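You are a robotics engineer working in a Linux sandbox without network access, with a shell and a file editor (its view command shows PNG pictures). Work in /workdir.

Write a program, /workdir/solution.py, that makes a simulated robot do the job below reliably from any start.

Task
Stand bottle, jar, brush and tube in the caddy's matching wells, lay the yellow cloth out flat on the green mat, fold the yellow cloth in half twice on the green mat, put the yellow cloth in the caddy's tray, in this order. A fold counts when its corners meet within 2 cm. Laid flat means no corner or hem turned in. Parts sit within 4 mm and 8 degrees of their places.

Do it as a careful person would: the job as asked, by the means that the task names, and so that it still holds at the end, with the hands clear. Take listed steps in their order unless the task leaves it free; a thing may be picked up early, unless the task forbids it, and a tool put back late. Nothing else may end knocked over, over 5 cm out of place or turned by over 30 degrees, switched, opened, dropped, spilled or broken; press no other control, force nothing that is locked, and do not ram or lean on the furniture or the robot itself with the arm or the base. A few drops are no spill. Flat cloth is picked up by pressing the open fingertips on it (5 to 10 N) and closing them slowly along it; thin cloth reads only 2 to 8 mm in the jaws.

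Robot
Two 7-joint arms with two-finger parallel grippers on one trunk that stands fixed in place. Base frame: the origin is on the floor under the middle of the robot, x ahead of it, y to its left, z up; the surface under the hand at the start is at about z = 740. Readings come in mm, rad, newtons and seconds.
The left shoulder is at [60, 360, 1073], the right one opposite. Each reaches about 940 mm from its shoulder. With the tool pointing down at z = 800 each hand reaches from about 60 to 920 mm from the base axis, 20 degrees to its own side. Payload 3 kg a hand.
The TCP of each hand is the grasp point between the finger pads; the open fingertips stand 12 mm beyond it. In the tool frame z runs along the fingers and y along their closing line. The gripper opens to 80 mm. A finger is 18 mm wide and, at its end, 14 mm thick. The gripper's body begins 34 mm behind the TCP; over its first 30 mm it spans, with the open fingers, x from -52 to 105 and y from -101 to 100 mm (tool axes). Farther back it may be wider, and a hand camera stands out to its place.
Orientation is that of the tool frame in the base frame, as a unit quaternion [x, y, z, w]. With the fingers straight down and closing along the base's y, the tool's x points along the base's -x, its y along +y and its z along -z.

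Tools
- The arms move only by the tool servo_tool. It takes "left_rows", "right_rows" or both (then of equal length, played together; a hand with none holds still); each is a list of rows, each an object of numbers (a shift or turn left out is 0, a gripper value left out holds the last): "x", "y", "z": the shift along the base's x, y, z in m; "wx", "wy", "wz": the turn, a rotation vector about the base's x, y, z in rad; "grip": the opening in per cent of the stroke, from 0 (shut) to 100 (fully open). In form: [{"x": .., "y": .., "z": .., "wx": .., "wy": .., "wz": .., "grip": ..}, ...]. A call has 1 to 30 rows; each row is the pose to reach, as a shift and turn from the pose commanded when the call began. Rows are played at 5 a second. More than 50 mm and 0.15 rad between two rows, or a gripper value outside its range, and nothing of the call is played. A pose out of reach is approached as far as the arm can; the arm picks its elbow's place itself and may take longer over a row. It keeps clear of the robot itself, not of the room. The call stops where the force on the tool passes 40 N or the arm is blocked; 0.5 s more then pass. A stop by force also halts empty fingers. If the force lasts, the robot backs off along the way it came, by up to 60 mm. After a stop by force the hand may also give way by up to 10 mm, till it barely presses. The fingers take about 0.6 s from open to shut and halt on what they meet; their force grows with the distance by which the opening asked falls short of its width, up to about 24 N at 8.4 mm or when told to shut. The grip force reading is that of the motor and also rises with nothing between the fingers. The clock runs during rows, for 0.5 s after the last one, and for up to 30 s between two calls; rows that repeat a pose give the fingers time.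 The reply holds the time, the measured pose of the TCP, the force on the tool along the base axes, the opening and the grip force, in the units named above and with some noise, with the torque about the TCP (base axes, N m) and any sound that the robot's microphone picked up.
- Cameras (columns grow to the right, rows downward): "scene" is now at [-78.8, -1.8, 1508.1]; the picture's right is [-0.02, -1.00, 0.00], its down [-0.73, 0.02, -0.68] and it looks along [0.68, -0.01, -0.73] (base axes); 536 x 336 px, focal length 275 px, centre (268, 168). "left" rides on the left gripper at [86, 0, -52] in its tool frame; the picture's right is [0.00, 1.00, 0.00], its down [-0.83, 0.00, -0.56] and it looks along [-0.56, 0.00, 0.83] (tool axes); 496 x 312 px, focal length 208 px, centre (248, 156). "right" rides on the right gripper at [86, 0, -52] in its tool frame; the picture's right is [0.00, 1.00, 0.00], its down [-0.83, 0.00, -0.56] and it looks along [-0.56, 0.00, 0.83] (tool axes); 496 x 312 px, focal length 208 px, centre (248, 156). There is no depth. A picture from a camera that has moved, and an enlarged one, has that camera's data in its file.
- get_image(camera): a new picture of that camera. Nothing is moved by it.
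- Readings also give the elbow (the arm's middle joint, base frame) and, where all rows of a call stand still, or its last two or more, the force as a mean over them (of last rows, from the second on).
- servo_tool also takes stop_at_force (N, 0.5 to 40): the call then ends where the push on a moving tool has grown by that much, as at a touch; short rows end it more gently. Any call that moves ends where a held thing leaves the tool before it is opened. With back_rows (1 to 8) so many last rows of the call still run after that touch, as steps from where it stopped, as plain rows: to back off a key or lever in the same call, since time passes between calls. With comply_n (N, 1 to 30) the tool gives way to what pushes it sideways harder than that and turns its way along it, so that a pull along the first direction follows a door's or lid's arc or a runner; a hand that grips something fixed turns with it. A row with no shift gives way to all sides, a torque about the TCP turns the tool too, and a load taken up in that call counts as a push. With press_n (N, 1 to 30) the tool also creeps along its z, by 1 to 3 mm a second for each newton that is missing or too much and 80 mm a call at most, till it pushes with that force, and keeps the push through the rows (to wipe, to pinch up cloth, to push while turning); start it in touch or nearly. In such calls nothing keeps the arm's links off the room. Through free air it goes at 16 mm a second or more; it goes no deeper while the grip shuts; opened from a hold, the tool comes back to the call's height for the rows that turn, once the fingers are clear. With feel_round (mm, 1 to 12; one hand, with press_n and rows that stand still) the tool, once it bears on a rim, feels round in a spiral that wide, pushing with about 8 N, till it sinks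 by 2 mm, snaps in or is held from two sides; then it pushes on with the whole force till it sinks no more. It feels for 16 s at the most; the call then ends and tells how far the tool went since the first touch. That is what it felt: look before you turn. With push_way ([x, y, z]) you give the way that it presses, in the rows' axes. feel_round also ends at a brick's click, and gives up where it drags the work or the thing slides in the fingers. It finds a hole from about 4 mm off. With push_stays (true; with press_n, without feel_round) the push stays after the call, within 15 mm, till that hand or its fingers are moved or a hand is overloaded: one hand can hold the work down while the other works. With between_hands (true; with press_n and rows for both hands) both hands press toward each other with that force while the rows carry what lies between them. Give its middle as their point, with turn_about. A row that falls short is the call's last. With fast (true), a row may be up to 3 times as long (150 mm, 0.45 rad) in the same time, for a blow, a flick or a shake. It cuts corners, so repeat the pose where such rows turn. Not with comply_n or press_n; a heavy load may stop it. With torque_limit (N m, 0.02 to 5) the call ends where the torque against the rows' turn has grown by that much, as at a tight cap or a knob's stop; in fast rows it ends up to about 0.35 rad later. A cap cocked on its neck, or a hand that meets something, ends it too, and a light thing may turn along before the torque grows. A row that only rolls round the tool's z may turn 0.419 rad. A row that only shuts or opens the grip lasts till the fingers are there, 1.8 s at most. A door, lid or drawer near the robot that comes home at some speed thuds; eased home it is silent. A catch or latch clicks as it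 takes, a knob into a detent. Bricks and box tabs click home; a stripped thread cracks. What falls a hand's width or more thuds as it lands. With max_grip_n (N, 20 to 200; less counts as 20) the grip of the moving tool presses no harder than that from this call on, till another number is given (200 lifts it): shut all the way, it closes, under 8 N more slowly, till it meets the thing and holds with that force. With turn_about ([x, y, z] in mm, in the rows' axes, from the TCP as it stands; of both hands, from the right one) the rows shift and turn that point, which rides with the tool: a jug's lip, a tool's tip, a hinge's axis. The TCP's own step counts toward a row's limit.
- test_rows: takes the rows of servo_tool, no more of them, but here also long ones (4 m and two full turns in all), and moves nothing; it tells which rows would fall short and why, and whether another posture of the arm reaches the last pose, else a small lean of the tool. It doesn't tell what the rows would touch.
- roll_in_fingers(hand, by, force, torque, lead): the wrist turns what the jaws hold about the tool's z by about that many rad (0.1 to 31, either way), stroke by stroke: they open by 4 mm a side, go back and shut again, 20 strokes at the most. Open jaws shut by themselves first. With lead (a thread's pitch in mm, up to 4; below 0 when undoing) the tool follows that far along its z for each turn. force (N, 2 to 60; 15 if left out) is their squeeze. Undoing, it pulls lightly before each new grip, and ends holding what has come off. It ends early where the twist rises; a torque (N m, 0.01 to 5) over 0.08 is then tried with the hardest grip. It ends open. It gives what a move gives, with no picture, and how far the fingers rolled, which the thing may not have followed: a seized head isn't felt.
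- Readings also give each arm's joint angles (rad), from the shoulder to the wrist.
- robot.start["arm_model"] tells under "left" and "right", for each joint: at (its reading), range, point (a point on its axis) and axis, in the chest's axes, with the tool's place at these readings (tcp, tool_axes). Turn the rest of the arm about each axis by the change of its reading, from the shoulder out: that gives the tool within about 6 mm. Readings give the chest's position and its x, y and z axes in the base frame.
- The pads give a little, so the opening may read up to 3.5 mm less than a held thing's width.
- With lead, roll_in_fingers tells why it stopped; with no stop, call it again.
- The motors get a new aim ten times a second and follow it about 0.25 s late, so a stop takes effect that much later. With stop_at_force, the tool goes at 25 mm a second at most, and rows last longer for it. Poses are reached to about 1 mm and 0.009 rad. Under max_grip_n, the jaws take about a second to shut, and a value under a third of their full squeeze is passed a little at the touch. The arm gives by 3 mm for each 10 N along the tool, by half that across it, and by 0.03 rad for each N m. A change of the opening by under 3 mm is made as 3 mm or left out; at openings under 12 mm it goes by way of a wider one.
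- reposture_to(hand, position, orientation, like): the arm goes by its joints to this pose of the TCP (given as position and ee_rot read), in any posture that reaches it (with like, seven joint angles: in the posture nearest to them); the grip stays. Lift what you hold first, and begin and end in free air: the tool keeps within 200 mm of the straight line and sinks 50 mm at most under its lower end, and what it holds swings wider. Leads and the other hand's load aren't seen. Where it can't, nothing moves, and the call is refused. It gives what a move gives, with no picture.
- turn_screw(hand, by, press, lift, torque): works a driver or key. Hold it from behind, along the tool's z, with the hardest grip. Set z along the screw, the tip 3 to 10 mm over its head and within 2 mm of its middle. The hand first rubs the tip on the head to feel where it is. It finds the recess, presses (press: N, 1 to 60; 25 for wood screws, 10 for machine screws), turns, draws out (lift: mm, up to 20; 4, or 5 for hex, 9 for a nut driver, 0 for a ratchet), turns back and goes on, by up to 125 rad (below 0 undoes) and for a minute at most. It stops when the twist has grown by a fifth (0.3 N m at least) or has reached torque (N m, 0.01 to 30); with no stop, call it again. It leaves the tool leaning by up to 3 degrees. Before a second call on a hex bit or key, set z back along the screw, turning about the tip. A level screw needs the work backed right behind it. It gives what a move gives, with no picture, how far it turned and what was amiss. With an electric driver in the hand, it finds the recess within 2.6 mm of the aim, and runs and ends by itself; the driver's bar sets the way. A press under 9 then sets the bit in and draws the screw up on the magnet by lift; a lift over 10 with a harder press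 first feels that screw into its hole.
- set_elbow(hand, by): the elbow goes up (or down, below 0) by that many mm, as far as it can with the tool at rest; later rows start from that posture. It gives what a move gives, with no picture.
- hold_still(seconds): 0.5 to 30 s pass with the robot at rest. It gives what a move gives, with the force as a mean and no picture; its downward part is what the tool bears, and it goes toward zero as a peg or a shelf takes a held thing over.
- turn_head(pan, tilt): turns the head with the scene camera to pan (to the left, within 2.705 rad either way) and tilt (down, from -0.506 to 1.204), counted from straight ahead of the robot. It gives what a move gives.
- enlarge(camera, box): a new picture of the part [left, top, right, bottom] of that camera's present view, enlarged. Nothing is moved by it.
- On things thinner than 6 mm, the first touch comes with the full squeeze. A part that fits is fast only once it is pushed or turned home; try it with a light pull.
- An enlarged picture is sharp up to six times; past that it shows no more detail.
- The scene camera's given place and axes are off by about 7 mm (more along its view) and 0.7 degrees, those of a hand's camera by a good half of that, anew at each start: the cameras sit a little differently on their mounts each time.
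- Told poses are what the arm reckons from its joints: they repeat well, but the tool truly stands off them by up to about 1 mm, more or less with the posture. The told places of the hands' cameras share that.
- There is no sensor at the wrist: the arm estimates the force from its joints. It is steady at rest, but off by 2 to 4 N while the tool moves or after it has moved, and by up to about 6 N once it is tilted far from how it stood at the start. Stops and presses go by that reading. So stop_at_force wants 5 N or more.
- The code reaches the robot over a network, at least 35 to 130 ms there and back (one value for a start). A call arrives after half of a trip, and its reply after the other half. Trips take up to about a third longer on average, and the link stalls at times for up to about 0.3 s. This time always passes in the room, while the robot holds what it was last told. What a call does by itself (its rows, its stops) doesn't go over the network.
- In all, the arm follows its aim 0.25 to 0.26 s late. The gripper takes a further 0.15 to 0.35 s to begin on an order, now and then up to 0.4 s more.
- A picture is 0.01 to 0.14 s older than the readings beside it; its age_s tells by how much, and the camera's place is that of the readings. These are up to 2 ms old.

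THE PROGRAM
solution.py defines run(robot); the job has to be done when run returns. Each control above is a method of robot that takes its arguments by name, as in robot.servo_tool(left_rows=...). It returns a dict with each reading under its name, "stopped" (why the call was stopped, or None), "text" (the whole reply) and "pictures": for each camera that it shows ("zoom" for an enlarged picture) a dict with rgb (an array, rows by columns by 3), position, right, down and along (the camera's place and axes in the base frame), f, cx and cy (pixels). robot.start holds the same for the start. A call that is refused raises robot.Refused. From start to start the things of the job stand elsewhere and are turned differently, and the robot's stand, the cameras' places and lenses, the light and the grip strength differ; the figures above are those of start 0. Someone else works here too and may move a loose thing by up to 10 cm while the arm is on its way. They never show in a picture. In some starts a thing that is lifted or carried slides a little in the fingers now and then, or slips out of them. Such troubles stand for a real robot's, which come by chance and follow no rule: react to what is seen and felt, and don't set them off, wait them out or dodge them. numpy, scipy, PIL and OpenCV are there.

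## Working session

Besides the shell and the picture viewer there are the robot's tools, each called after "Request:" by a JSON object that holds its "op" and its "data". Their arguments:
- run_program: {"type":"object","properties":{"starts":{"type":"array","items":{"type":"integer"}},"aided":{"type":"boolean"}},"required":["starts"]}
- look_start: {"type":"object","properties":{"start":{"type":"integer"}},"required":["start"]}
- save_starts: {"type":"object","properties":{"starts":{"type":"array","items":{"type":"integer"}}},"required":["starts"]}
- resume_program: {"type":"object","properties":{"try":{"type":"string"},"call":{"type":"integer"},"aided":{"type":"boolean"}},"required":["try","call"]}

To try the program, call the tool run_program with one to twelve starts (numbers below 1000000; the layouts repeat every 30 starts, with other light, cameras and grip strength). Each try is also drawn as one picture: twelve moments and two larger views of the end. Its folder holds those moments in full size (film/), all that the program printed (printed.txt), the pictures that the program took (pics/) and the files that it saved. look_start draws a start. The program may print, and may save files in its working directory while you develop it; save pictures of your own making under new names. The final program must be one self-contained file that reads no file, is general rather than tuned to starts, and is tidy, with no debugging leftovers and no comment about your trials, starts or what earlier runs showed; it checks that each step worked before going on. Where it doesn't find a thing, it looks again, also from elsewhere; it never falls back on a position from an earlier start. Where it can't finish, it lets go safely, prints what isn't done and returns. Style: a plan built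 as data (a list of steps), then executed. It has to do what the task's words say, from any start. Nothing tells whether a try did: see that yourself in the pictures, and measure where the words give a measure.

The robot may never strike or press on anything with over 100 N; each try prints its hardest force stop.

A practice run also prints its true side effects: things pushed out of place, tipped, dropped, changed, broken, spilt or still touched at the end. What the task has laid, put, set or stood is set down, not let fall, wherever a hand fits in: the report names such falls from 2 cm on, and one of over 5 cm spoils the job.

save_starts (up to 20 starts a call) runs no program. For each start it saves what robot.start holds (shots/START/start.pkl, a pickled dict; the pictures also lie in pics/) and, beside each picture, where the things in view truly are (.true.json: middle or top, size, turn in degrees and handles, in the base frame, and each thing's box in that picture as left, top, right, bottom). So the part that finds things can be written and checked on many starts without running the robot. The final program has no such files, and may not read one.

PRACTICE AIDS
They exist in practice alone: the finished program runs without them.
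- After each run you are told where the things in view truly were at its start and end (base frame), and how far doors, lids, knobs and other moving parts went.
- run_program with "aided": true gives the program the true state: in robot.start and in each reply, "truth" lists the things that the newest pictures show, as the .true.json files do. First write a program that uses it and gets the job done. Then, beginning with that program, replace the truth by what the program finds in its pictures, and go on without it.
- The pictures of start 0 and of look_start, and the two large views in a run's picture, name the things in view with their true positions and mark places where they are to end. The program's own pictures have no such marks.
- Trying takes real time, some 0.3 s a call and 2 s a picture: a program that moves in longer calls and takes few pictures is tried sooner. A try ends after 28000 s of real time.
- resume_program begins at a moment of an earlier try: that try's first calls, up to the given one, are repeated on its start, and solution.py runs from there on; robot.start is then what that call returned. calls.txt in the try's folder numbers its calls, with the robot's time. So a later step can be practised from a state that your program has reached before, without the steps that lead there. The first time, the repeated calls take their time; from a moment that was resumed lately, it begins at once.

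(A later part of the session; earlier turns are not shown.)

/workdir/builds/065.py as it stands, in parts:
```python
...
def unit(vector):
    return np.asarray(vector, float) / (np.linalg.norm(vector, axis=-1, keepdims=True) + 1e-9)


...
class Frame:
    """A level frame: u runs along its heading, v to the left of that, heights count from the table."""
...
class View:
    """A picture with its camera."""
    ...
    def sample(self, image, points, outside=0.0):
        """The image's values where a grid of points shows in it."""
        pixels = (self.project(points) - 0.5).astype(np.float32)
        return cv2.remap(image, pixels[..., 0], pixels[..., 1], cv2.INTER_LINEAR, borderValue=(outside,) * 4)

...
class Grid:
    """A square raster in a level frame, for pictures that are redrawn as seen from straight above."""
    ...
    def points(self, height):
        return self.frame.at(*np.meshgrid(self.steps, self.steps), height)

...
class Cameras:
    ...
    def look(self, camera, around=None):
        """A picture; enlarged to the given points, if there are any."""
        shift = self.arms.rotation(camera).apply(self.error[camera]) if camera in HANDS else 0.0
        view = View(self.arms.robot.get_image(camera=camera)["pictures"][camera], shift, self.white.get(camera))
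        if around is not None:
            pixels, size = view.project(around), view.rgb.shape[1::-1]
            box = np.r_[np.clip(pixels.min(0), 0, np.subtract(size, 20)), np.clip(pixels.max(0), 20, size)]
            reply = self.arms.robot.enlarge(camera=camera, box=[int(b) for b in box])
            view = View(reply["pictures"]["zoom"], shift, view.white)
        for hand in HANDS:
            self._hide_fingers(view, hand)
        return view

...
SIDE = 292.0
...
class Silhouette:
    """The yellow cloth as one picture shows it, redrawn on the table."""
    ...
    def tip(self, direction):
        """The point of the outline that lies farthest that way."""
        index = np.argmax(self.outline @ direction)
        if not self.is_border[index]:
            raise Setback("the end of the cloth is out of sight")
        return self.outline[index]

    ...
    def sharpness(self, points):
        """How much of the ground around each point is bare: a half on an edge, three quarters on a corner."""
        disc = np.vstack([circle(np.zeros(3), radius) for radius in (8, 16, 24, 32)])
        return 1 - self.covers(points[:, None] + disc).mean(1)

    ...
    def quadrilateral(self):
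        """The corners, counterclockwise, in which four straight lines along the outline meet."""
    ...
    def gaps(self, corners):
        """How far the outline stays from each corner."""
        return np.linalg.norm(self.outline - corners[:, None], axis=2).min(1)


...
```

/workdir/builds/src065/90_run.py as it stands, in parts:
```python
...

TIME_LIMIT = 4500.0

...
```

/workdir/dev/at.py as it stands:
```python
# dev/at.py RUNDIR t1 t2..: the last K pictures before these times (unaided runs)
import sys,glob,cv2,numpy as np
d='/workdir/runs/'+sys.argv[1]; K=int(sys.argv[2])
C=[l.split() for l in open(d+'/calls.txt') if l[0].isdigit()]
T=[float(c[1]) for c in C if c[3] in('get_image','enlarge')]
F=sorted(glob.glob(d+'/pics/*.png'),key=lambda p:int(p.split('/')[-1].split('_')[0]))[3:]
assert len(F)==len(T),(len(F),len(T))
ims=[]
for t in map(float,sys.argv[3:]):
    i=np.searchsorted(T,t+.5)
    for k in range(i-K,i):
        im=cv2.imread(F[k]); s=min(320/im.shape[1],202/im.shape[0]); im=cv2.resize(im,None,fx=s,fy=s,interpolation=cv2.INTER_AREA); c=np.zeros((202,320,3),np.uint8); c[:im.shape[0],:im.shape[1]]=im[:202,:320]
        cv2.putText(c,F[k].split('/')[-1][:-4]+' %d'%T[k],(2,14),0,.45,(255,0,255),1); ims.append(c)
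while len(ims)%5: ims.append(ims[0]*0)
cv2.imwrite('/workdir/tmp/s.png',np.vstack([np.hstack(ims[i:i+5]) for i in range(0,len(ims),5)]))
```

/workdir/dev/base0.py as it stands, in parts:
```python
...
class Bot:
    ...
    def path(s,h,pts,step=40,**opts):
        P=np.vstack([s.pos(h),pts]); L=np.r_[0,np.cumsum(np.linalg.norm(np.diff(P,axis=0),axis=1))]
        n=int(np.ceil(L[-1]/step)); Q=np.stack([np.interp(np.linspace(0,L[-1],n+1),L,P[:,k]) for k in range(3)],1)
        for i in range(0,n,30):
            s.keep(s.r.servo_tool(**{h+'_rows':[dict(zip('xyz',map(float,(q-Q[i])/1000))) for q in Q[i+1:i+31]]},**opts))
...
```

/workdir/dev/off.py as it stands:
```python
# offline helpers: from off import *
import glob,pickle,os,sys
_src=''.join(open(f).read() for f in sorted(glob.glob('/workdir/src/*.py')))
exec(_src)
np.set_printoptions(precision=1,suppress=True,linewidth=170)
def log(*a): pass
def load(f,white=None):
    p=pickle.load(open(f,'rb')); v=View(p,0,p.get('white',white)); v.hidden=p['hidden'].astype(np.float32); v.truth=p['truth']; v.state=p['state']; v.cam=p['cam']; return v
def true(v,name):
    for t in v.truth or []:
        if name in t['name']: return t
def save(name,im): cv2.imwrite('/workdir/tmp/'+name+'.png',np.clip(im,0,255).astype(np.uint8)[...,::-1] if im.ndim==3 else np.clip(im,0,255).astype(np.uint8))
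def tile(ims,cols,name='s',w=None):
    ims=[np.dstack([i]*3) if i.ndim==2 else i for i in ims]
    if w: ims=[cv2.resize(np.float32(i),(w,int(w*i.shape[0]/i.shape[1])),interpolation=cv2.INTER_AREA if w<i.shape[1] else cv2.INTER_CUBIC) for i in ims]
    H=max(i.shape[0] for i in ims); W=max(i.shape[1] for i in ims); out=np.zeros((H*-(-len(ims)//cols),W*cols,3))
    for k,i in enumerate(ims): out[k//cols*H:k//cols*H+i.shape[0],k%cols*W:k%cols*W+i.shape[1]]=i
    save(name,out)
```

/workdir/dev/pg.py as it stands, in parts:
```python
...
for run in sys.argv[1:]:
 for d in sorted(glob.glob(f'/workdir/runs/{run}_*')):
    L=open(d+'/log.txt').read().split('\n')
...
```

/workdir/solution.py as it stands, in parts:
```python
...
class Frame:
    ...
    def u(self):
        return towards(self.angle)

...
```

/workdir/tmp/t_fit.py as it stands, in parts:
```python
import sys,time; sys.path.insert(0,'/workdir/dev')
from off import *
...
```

View /workdir/tmp/s.png

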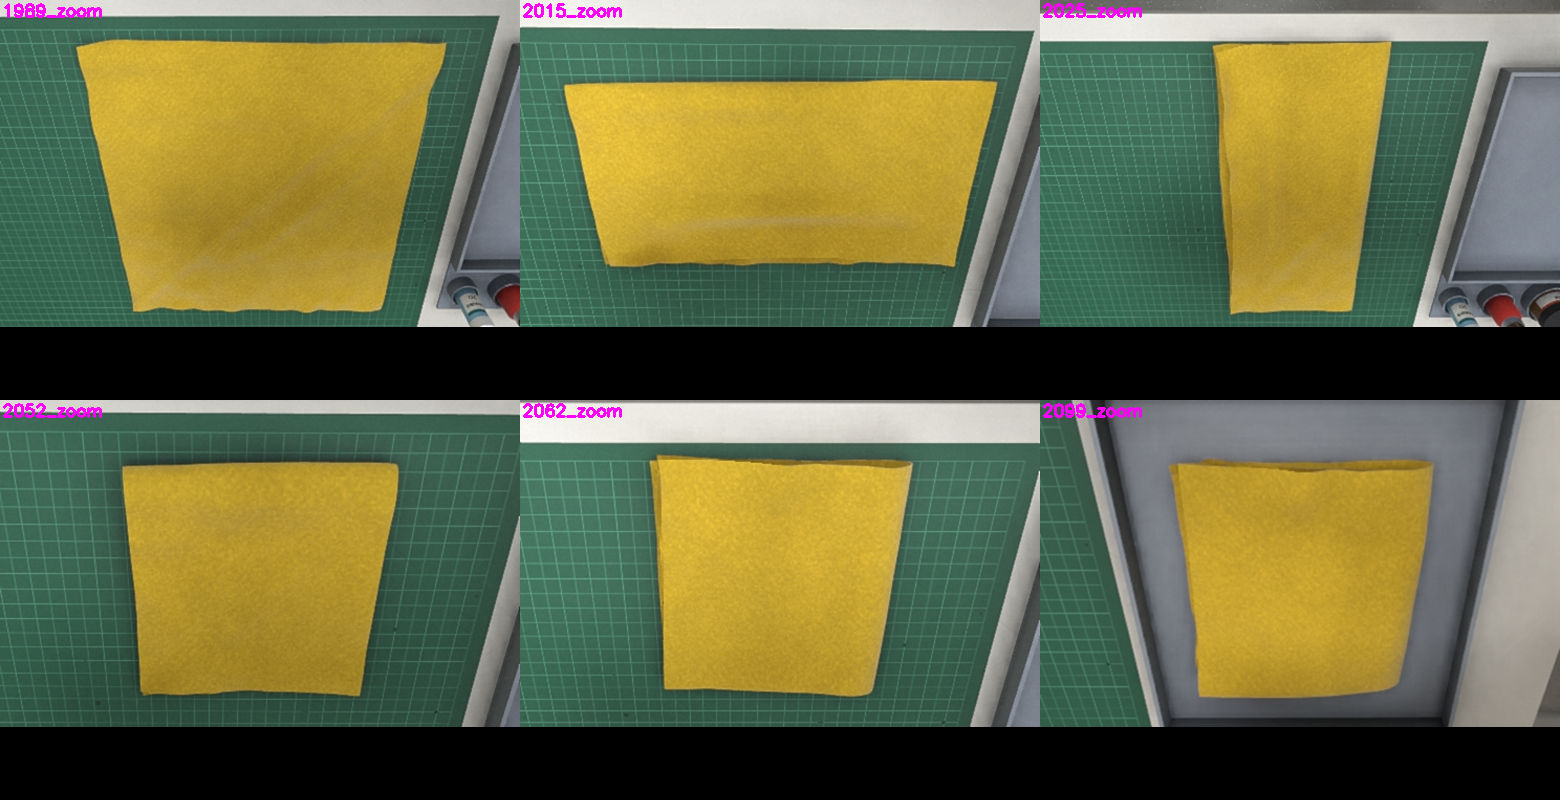

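```bash
cd /workdir; cat > dev/fl.py <<'E'
# dev/fl.py RUN..: the corners of the cloth in the pictures in which it was accepted as flat (unaided runs)
import sys,re,json; sys.path.insert(0,'/workdir/dev')
from off import *
from PIL import Image
def pic(p):
    d=json.load(open(p[:-4]+'.json')); d['rgb']=np.array(Image.open(p).convert('RGB')); return d
rows=[]
for run in sys.argv[1:]:
 for d in sorted(glob.glob(f'/workdir/runs/{run}_*')):
    C=[l.split() for l in open(d+'/calls.txt') if l[0].isdigit()]
    T=[float(c[1]) for c in C if c[3] in('get_image','enlarge')]
    F=sorted(glob.glob(d+'/pics/*.png'),key=lambda p:int(p.split('/')[-1].split('_')[0]))[3:]
    P=open(d+'/printed.txt').read().split('\n')
    for i,l in enumerate(P):
        if 'flat on the mat: done' not in l: continue
        t=float(l.split()[0]); k=max(j for j in range(len(F)) if T[j]<t+.9 and 'zoom' in F[j])
        v=View(pic(F[k]),0,View(pic(F[k-1])).white); near=np.array([690,-70,740.])
        s=Silhouette(v,near,330); q=s.quadrilateral(); M=Frame(np.zeros(3),-np.pi/4); q=np.roll(q,-np.argmin(q@(M.u+M.v)),0)
        tips=np.array([s.tip(c-s.middle) for c in q]); name=d.split('start')[-1]
        print(run,name,int(t),'gaps',s.gaps(q).round(1),'sharp',(s.sharpness(tips)*100).round(1),'area %.3f'%(s.area/SIDE**2),'|',P[i-1][:7],P[i-1][43:70],'|',P[i+1][9:70])
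        ims=[]
        for c in q[2:]:
            g=Grid(Frame(c+14*unit(s.middle-c),M.angle),36,.3); im=np.ascontiguousarray(v.sample(v.rgb,g.points(2))[::-1]); cv2.putText(im,f'{name} {int(t)}',(2,14),0,.5,(255,0,255),1); ims.append(im)
        rows+=ims
tile(rows,6)
E
python dev/fl.py 065; python dev/fl.py 059 | cut -c1-170; python dev/fl.py 065 >/dev/null
```

```text
065 140 414 gaps [1.3 7.3 0.5 2.9] sharp [71.4 69.3 71.9 74. ] area 1.018 |   361 s  the sides of the cloth mea | fold the cloth in half: done
065 141 425 gaps [0.9 2.4 4.9 1.2] sharp [73.4 70.8 70.3 72.9] area 0.924 |   384 s  the sides of the cloth mea | fold the cloth in half: done
065 142 419 gaps [6.6 7.5 5.1 4.2] sharp [71.9 71.4 71.4 68.8] area 0.989 |   376 s  the sides of the cloth mea | fold the cloth in half: done
065 143 593 gaps [0.7 5.8 0.1 5.6] sharp [72.4 70.3 72.9 66.7] area 0.957 |   567 s  the sides of the cloth mea | fold the cloth in half: done
065 144 425 gaps [2.  8.6 4.8 5. ] sharp [74.  68.8 68.8 69.3] area 0.992 |   380 s  a corner of the cloth is t | fold the cloth in half: done
065 145 2763 gaps [ 3.9 12.1 13.3  1.8] sharp [72.4 65.1 70.3 74.5] area 1.013 |  2721 s  a corner of the cloth is t | fold the cloth in half: the corners of the cloth do not meet
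065 145 3538 gaps [1.  5.7 1.3 3.8] sharp [73.4 69.3 76.  66.1] area 1.015 |  3533 s  a corner of the cloth is t | fold the cloth in half: done
065 146 498 gaps [5.  5.3 3.7 4.2] sharp [69.8 67.2 75.  67.2] area 0.988 |   457 s  a corner of the cloth is t | fold the cloth in half: done
065 147 354 gaps [5.3 3.2 6.1 1.7] sharp [69.8 71.9 69.3 71.4] area 1.025 |   310 s  the cloth has no four stra | fold the cloth in half: done
065 148 474 gaps [5.8 1.8 5.8 3.3] sharp [70.8 71.9 76.6 69.3] area 1.018 |   433 s  a corner of the cloth is t | fold the cloth in half: done
065 149 487 gaps [5.3 5.3 1.5 2.4] sharp [70.8 71.4 68.8 70.8] area 1.003 |   359 s  a hem of the cloth is out  | fold the cloth in half: done
065 149 1237 gaps [9.1 5.7 5.3 2.3] sharp [67.7 70.8 74.  70.8] area 0.992 |  1192 s  a corner of the cloth is t | fold the cloth in half: done
065 149 1838 gaps [6.9 5.3 2.3 0.4] sharp [76.6 71.4 78.1 74. ] area 0.967 |  1790 s  a corner of the cloth is t | fold the cloth in half: done
065 150 864 gaps [0.8 4.7 6.6 4.2] sharp [70.8 70.8 70.8 69.8] area 0.974 |   808 s  the sides of the cloth mea | fold the cloth in half: done
065 151 437 gaps [0.3 6.3 1.5 2.1] sharp [73.4 71.9 70.8 71.4] area 1.022 |   383 s  the cloth has no four stra | fold the cloth in half: done
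059 100 483 gaps [1.5 5.  0.1 2.5] sharp [69.3 70.8 68.2 69.3] area 0.977 |   392 s  a hem of the cloth is out  | fold the cloth in half: done
059 101 1670 gaps [2.1 9.  1.6 5.4] sharp [73.4 67.2 79.7 71.9] area 1.046 |  1585 s  a corner of the cloth is t | fold the cloth in half: done
059 102 727 gaps [3.2 3.  6.2 3.3] sharp [76.  71.9 68.8 75.5] area 0.955 |   679 s  a corner of the cloth is t | fold the cloth in half: done
059 103 564 gaps [6.4 1.2 1.7 4.5] sharp [71.4 70.8 73.4 67.2] area 1.009 |   522 s  the sides of the cloth mea | fold the cloth in half: done
059 103 1236 gaps [ 1.6  6.1 11.1  4.4] sharp [71.9 72.9 72.4 72.9] area 0.648 |  1135 s  a corner of the cloth is t | fold the cloth in half: done
059 104 410 gaps [ 0.3  1.6  0.2 11.8] sharp [70.8 73.4 74.5 69.8] area 0.995 |   366 s  a corner of the cloth is t | fold the cloth in half: done
059 105 1286 gaps [8.1 6.2 0.7 3.5] sharp [66.7 68.8 80.2 74. ] area 1.000 |  1179 s  the sides of the cloth mea | fold the cloth in half: done
059 106 669 gaps [ 1.  10.6  1.4  8.2] sharp [74.5 68.8 67.2 71.9] area 0.954 |   626 s  a corner of the cloth is t | fold the cloth in half: the hem could not be gripped
059 106 2478 gaps [ 0.5 12.6  6.4  4.7] sharp [70.8 60.9 67.7 66.1] area 0.977 |  2433 s  a corner of the cloth is t | fold the cloth in half: done
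059 107 858 gaps [0.5 4.7 1.2 1.3] sharp [74.5 74.  69.8 76. ] area 0.947 |   821 s  the cloth lies in pleats | fold the cloth in half: done
059 107 1409 gaps [4.6 0.9 1.4 6.5] sharp [71.9 70.8 70.8 78.1] area 0.897 |  1367 s  the sides of the cloth mea | fold the cloth in half: done
059 107 2064 gaps [3.5 1.8 1.4 0.8] sharp [70.3 72.9 79.2 72.9] area 0.946 |  1930 s  the sides of the cloth mea | fold the cloth in half: done
059 108 518 gaps [2.9 6.7 4.3 4.5] sharp [69.8 71.9 67.2 65.6] area 1.006 |   512 s  a corner of the cloth is t | fold the cloth in half: doneTraceback (most recent call last):
  File "/workdir/dev/fl.py", line 18, in <module>
    s=Silhouette(v,near,330); q=s.quadrilateral(); M=Frame(np.zeros(3),-np.pi/4); q=np.roll(q,-np.argmin(q@(M.u+M.v)),0)
                                ~~~~~~~~~~~~~~~^^
  File "<string>", line 1254, in quadrilateral
off.Setback: the cloth has no four straight edges
```

View /workdir/tmp/s.png

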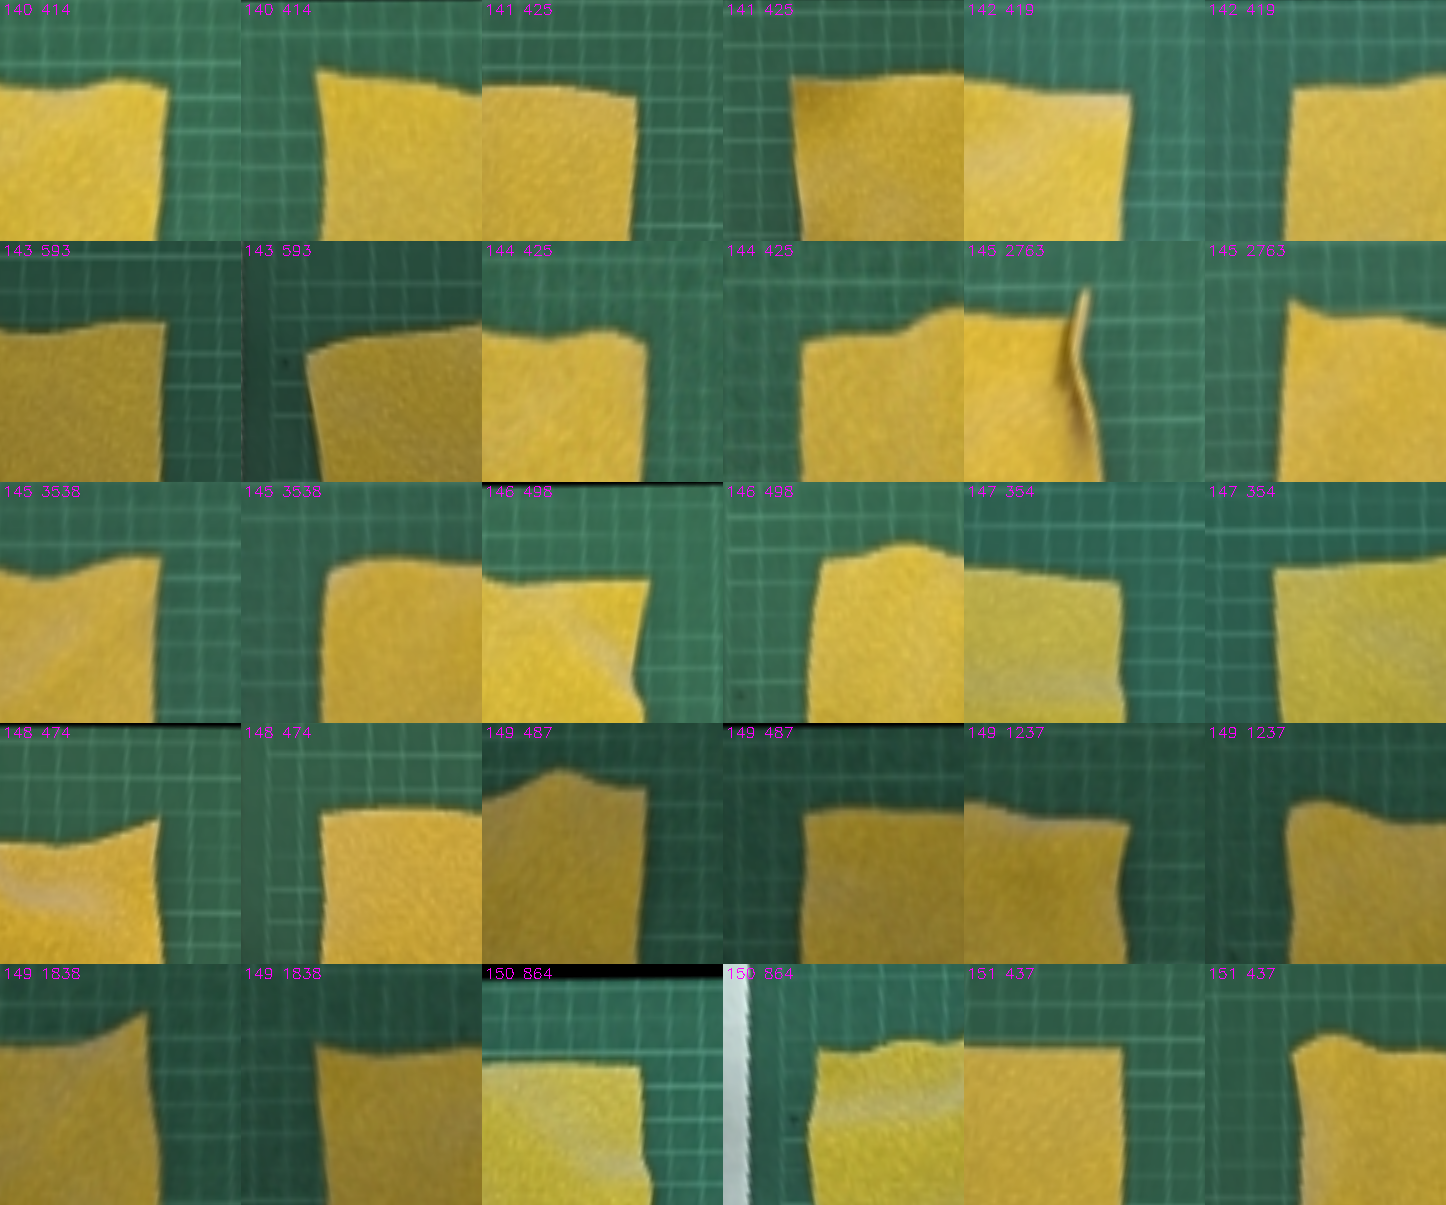

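```bash
cd /workdir; python dev/at.py 065_start150 5 60 215 262 360 470 563 610 687 && echo ok; grep -n "def stand" -A32 src/30_items.py; grep -n "def check" -A14 src/30_items.py
```

```text
ok
208:    def stand(self, item):
209-        """Does what brings the item nearer to its well, from how all items stand or lie."""
210-        if not self.bench.bodies:
211-            self.bench.survey_caddy()
212-        fallen = [body for body in self.bench.others() if not body.stands]
213-        try:
214-            if fallen:
215-                self._get_out(max(fallen, key=lambda body: body.middle[2]))
216-            elif not self.is_stowed(item):
217-                self._stow(item)
218-        except Exception:
219-            if self.arms.holds(LEFT):
220-                self._lower(shifted(self.arms.pose(LEFT), (14 - self.arms.height(LEFT)) * UP))
221-            raise
222-        finally:
223-            self._release()
224-        if self.arms.is_twisted(LEFT):
225-            self.bench.park(LEFT)
226-
227-    def _stow(self, item):
228-        bench, foot = self.bench, self.bench.bodies[item].foot
229-        attitude = self._attitude(item, foot)
230-        if attitude is None:
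231-            return self._get_out(bench.bodies[item])
232-        bench.travel({LEFT: pose(bench.caddy.at(*item.well, OVER_ALL), attitude[-1])})
233-        well = find_well(self.cameras.look(LEFT), item, bench.caddy, bench.others())
234-        bench.travel({LEFT: pose(level(foot, TABLE + OVER_ALL), attitude[-1])})
235-        body = Finder(item, [self.cameras.look(LEFT)]).standing(level(foot, TABLE + bench.ground(foot)))
236-        if body.score < LEAST_SCORE or apart(body.foot, foot) > 9:
237-            raise Setback(f"the {item.name} is no longer where it stood")
238-        start, end = (np.r_[place + item.grip_height * UP, attitude] for place in (body.foot, well))
239-        self._pick(item, start)
240-        self._carry(body, start, end)
195:    def check(self, last):
196-        self.bench.survey_caddy()
197-        for item in ITEMS[:ITEMS.index(last) + 1]:
198-            if not self.is_stowed(item):
199-                raise Setback(f"the {item.name} does not stand in its well")
200-
201-    def restore(self):
202-        """Sees to the first item that has left its well, if there is one."""
203-        self.bench.survey_caddy()
204-        for item in ITEMS:
205-            if not self.is_stowed(item):
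206-                return self.stand(item)
207-
208-    def stand(self, item):
209-        """Does what brings the item nearer to its well, from how all items stand or lie."""
```

View /workdir/tmp/s.png

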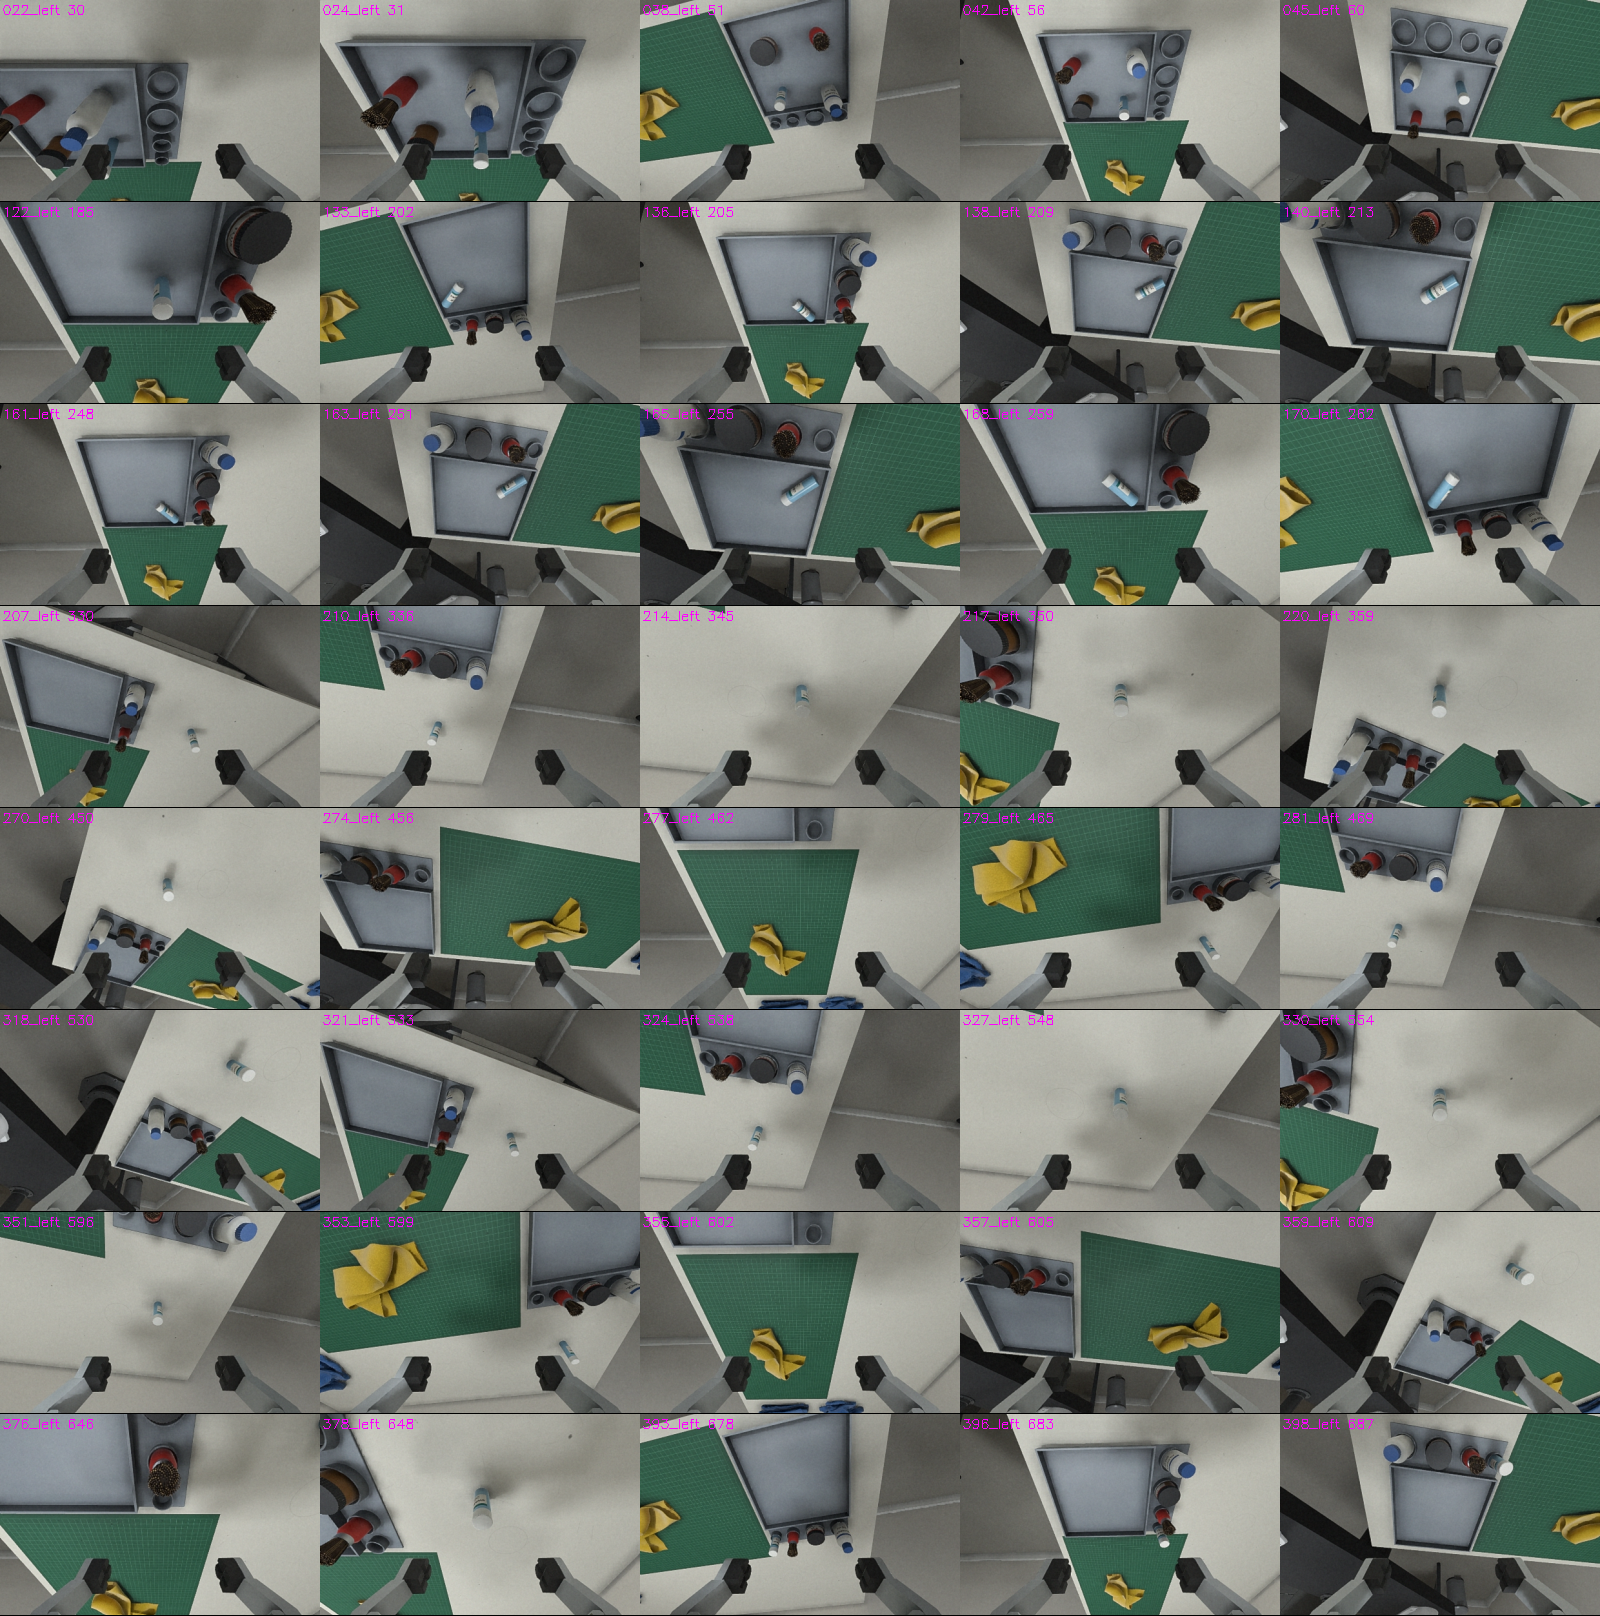

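```bash
cd /workdir; cmp solution.py runs/065_start151/solution.py && echo same-as-tested; sed -i 's/^TIME_LIMIT = 4500.0/TIME_LIMIT = 9000.0/' src/90_run.py; dev/build.sh final; diff runs/065_start151/solution.py solution.py; python -c "
import ast,importlib.util as u
s=u.spec_from_file_location('s','/workdir/solution.py'); m=u.module_from_spec(s); s.loader.exec_module(m); print(callable(m.run))"; grep -n "^import\|^from" solution.py; grep -n -i "truth\|pickle\|open(\|imwrite\|trial\|debug\|start [0-9]\|run [0-9]\|earlier" solution.py; echo ---; grep -n "#" solution.py | cut -c1-150; head -14 solution.py; cp solution.py builds/final.py
```

```text
same-as-tested
1974c1974
< TIME_LIMIT = 4500.0
---
> TIME_LIMIT = 9000.0
True
6:from contextlib import suppress
7:from dataclasses import dataclass, replace
8:from functools import cached_property, partial
9:from itertools import islice, product
10:from typing import Callable
12:import cv2
13:import numpy as np
14:from scipy import ndimage, optimize
15:from scipy.spatial.transform import Rotation
---
34:# ---------------------------------------------------------------- geometry
137:# ---------------------------------------------------------------- arms
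263:# ---------------------------------------------------------------- pictures
390:# ---------------------------------------------------------------- the things and how they look
392:# A tone gives the three figures of View.tones in the shade and in the light, and their spread.
415:    parts: tuple        # (lower height, upper height, radius, tone), the most telling part first
417:    side_grips: tuple   # the heights at which it can be gripped while it lies
418:    sway: float         # let go with this tilt, it settles upright
421:    well_score: float   # what its top scores at least when it stands in its well
710:# ---------------------------------------------------------------- the workplace
884:# ---------------------------------------------------------------- standing the items in their wells
1112:# ---------------------------------------------------------------- the cloth's outline
1259:# ---------------------------------------------------------------- holding the cloth
1505:# ---------------------------------------------------------------- laying the cloth out flat
1507:# Ways of the hands across the mat, as (v, height).
1757:# ---------------------------------------------------------------- folding the cloth and putting it away
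1761:# Ways of the nearer fingertip of each hand, as (v, height, roll, opening). These count from the table's edge.
1768:# These count from where the hem is set down. As the jaws open, the flap that they held is stroked flat.
1776:# Ways of the cloth's middle over the mat, as (u, v, turn).
1785:    lane: float         # where its middle is along the mat
1787:    insets: dict        # of the hands from its ends
1788:    leans: dict         # of the hands, apart
1789:    bed: float          # the height of what it is laid on
1790:    short: float        # by how much the fingertips stay short of where it is to lie
1791:    aside: float        # how far to the right it is laid, to allow for the shift of its layers in later handling
1792:    thickness: float    # what the right jaws read at least when they hold all its layers
1972:# ---------------------------------------------------------------- the plan
"""Stands four things in a caddy's wells, then spreads a cloth on a mat, folds it twice and lays it in the tray.

Lengths are in mm and angles in rad, in the base frame. A pose is (x, y, z, lean x, lean y, yaw): the fingers
point down, are turned by the yaw (0: closing along y, camera towards the robot) and then lean that way.
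"""
from contextlib import suppress
from dataclasses import dataclass, replace
from functools import cached_property, partial
from itertools import islice, product
from typing import Callable

import cv2
import numpy as np
from scipy import ndimage, optimize
```

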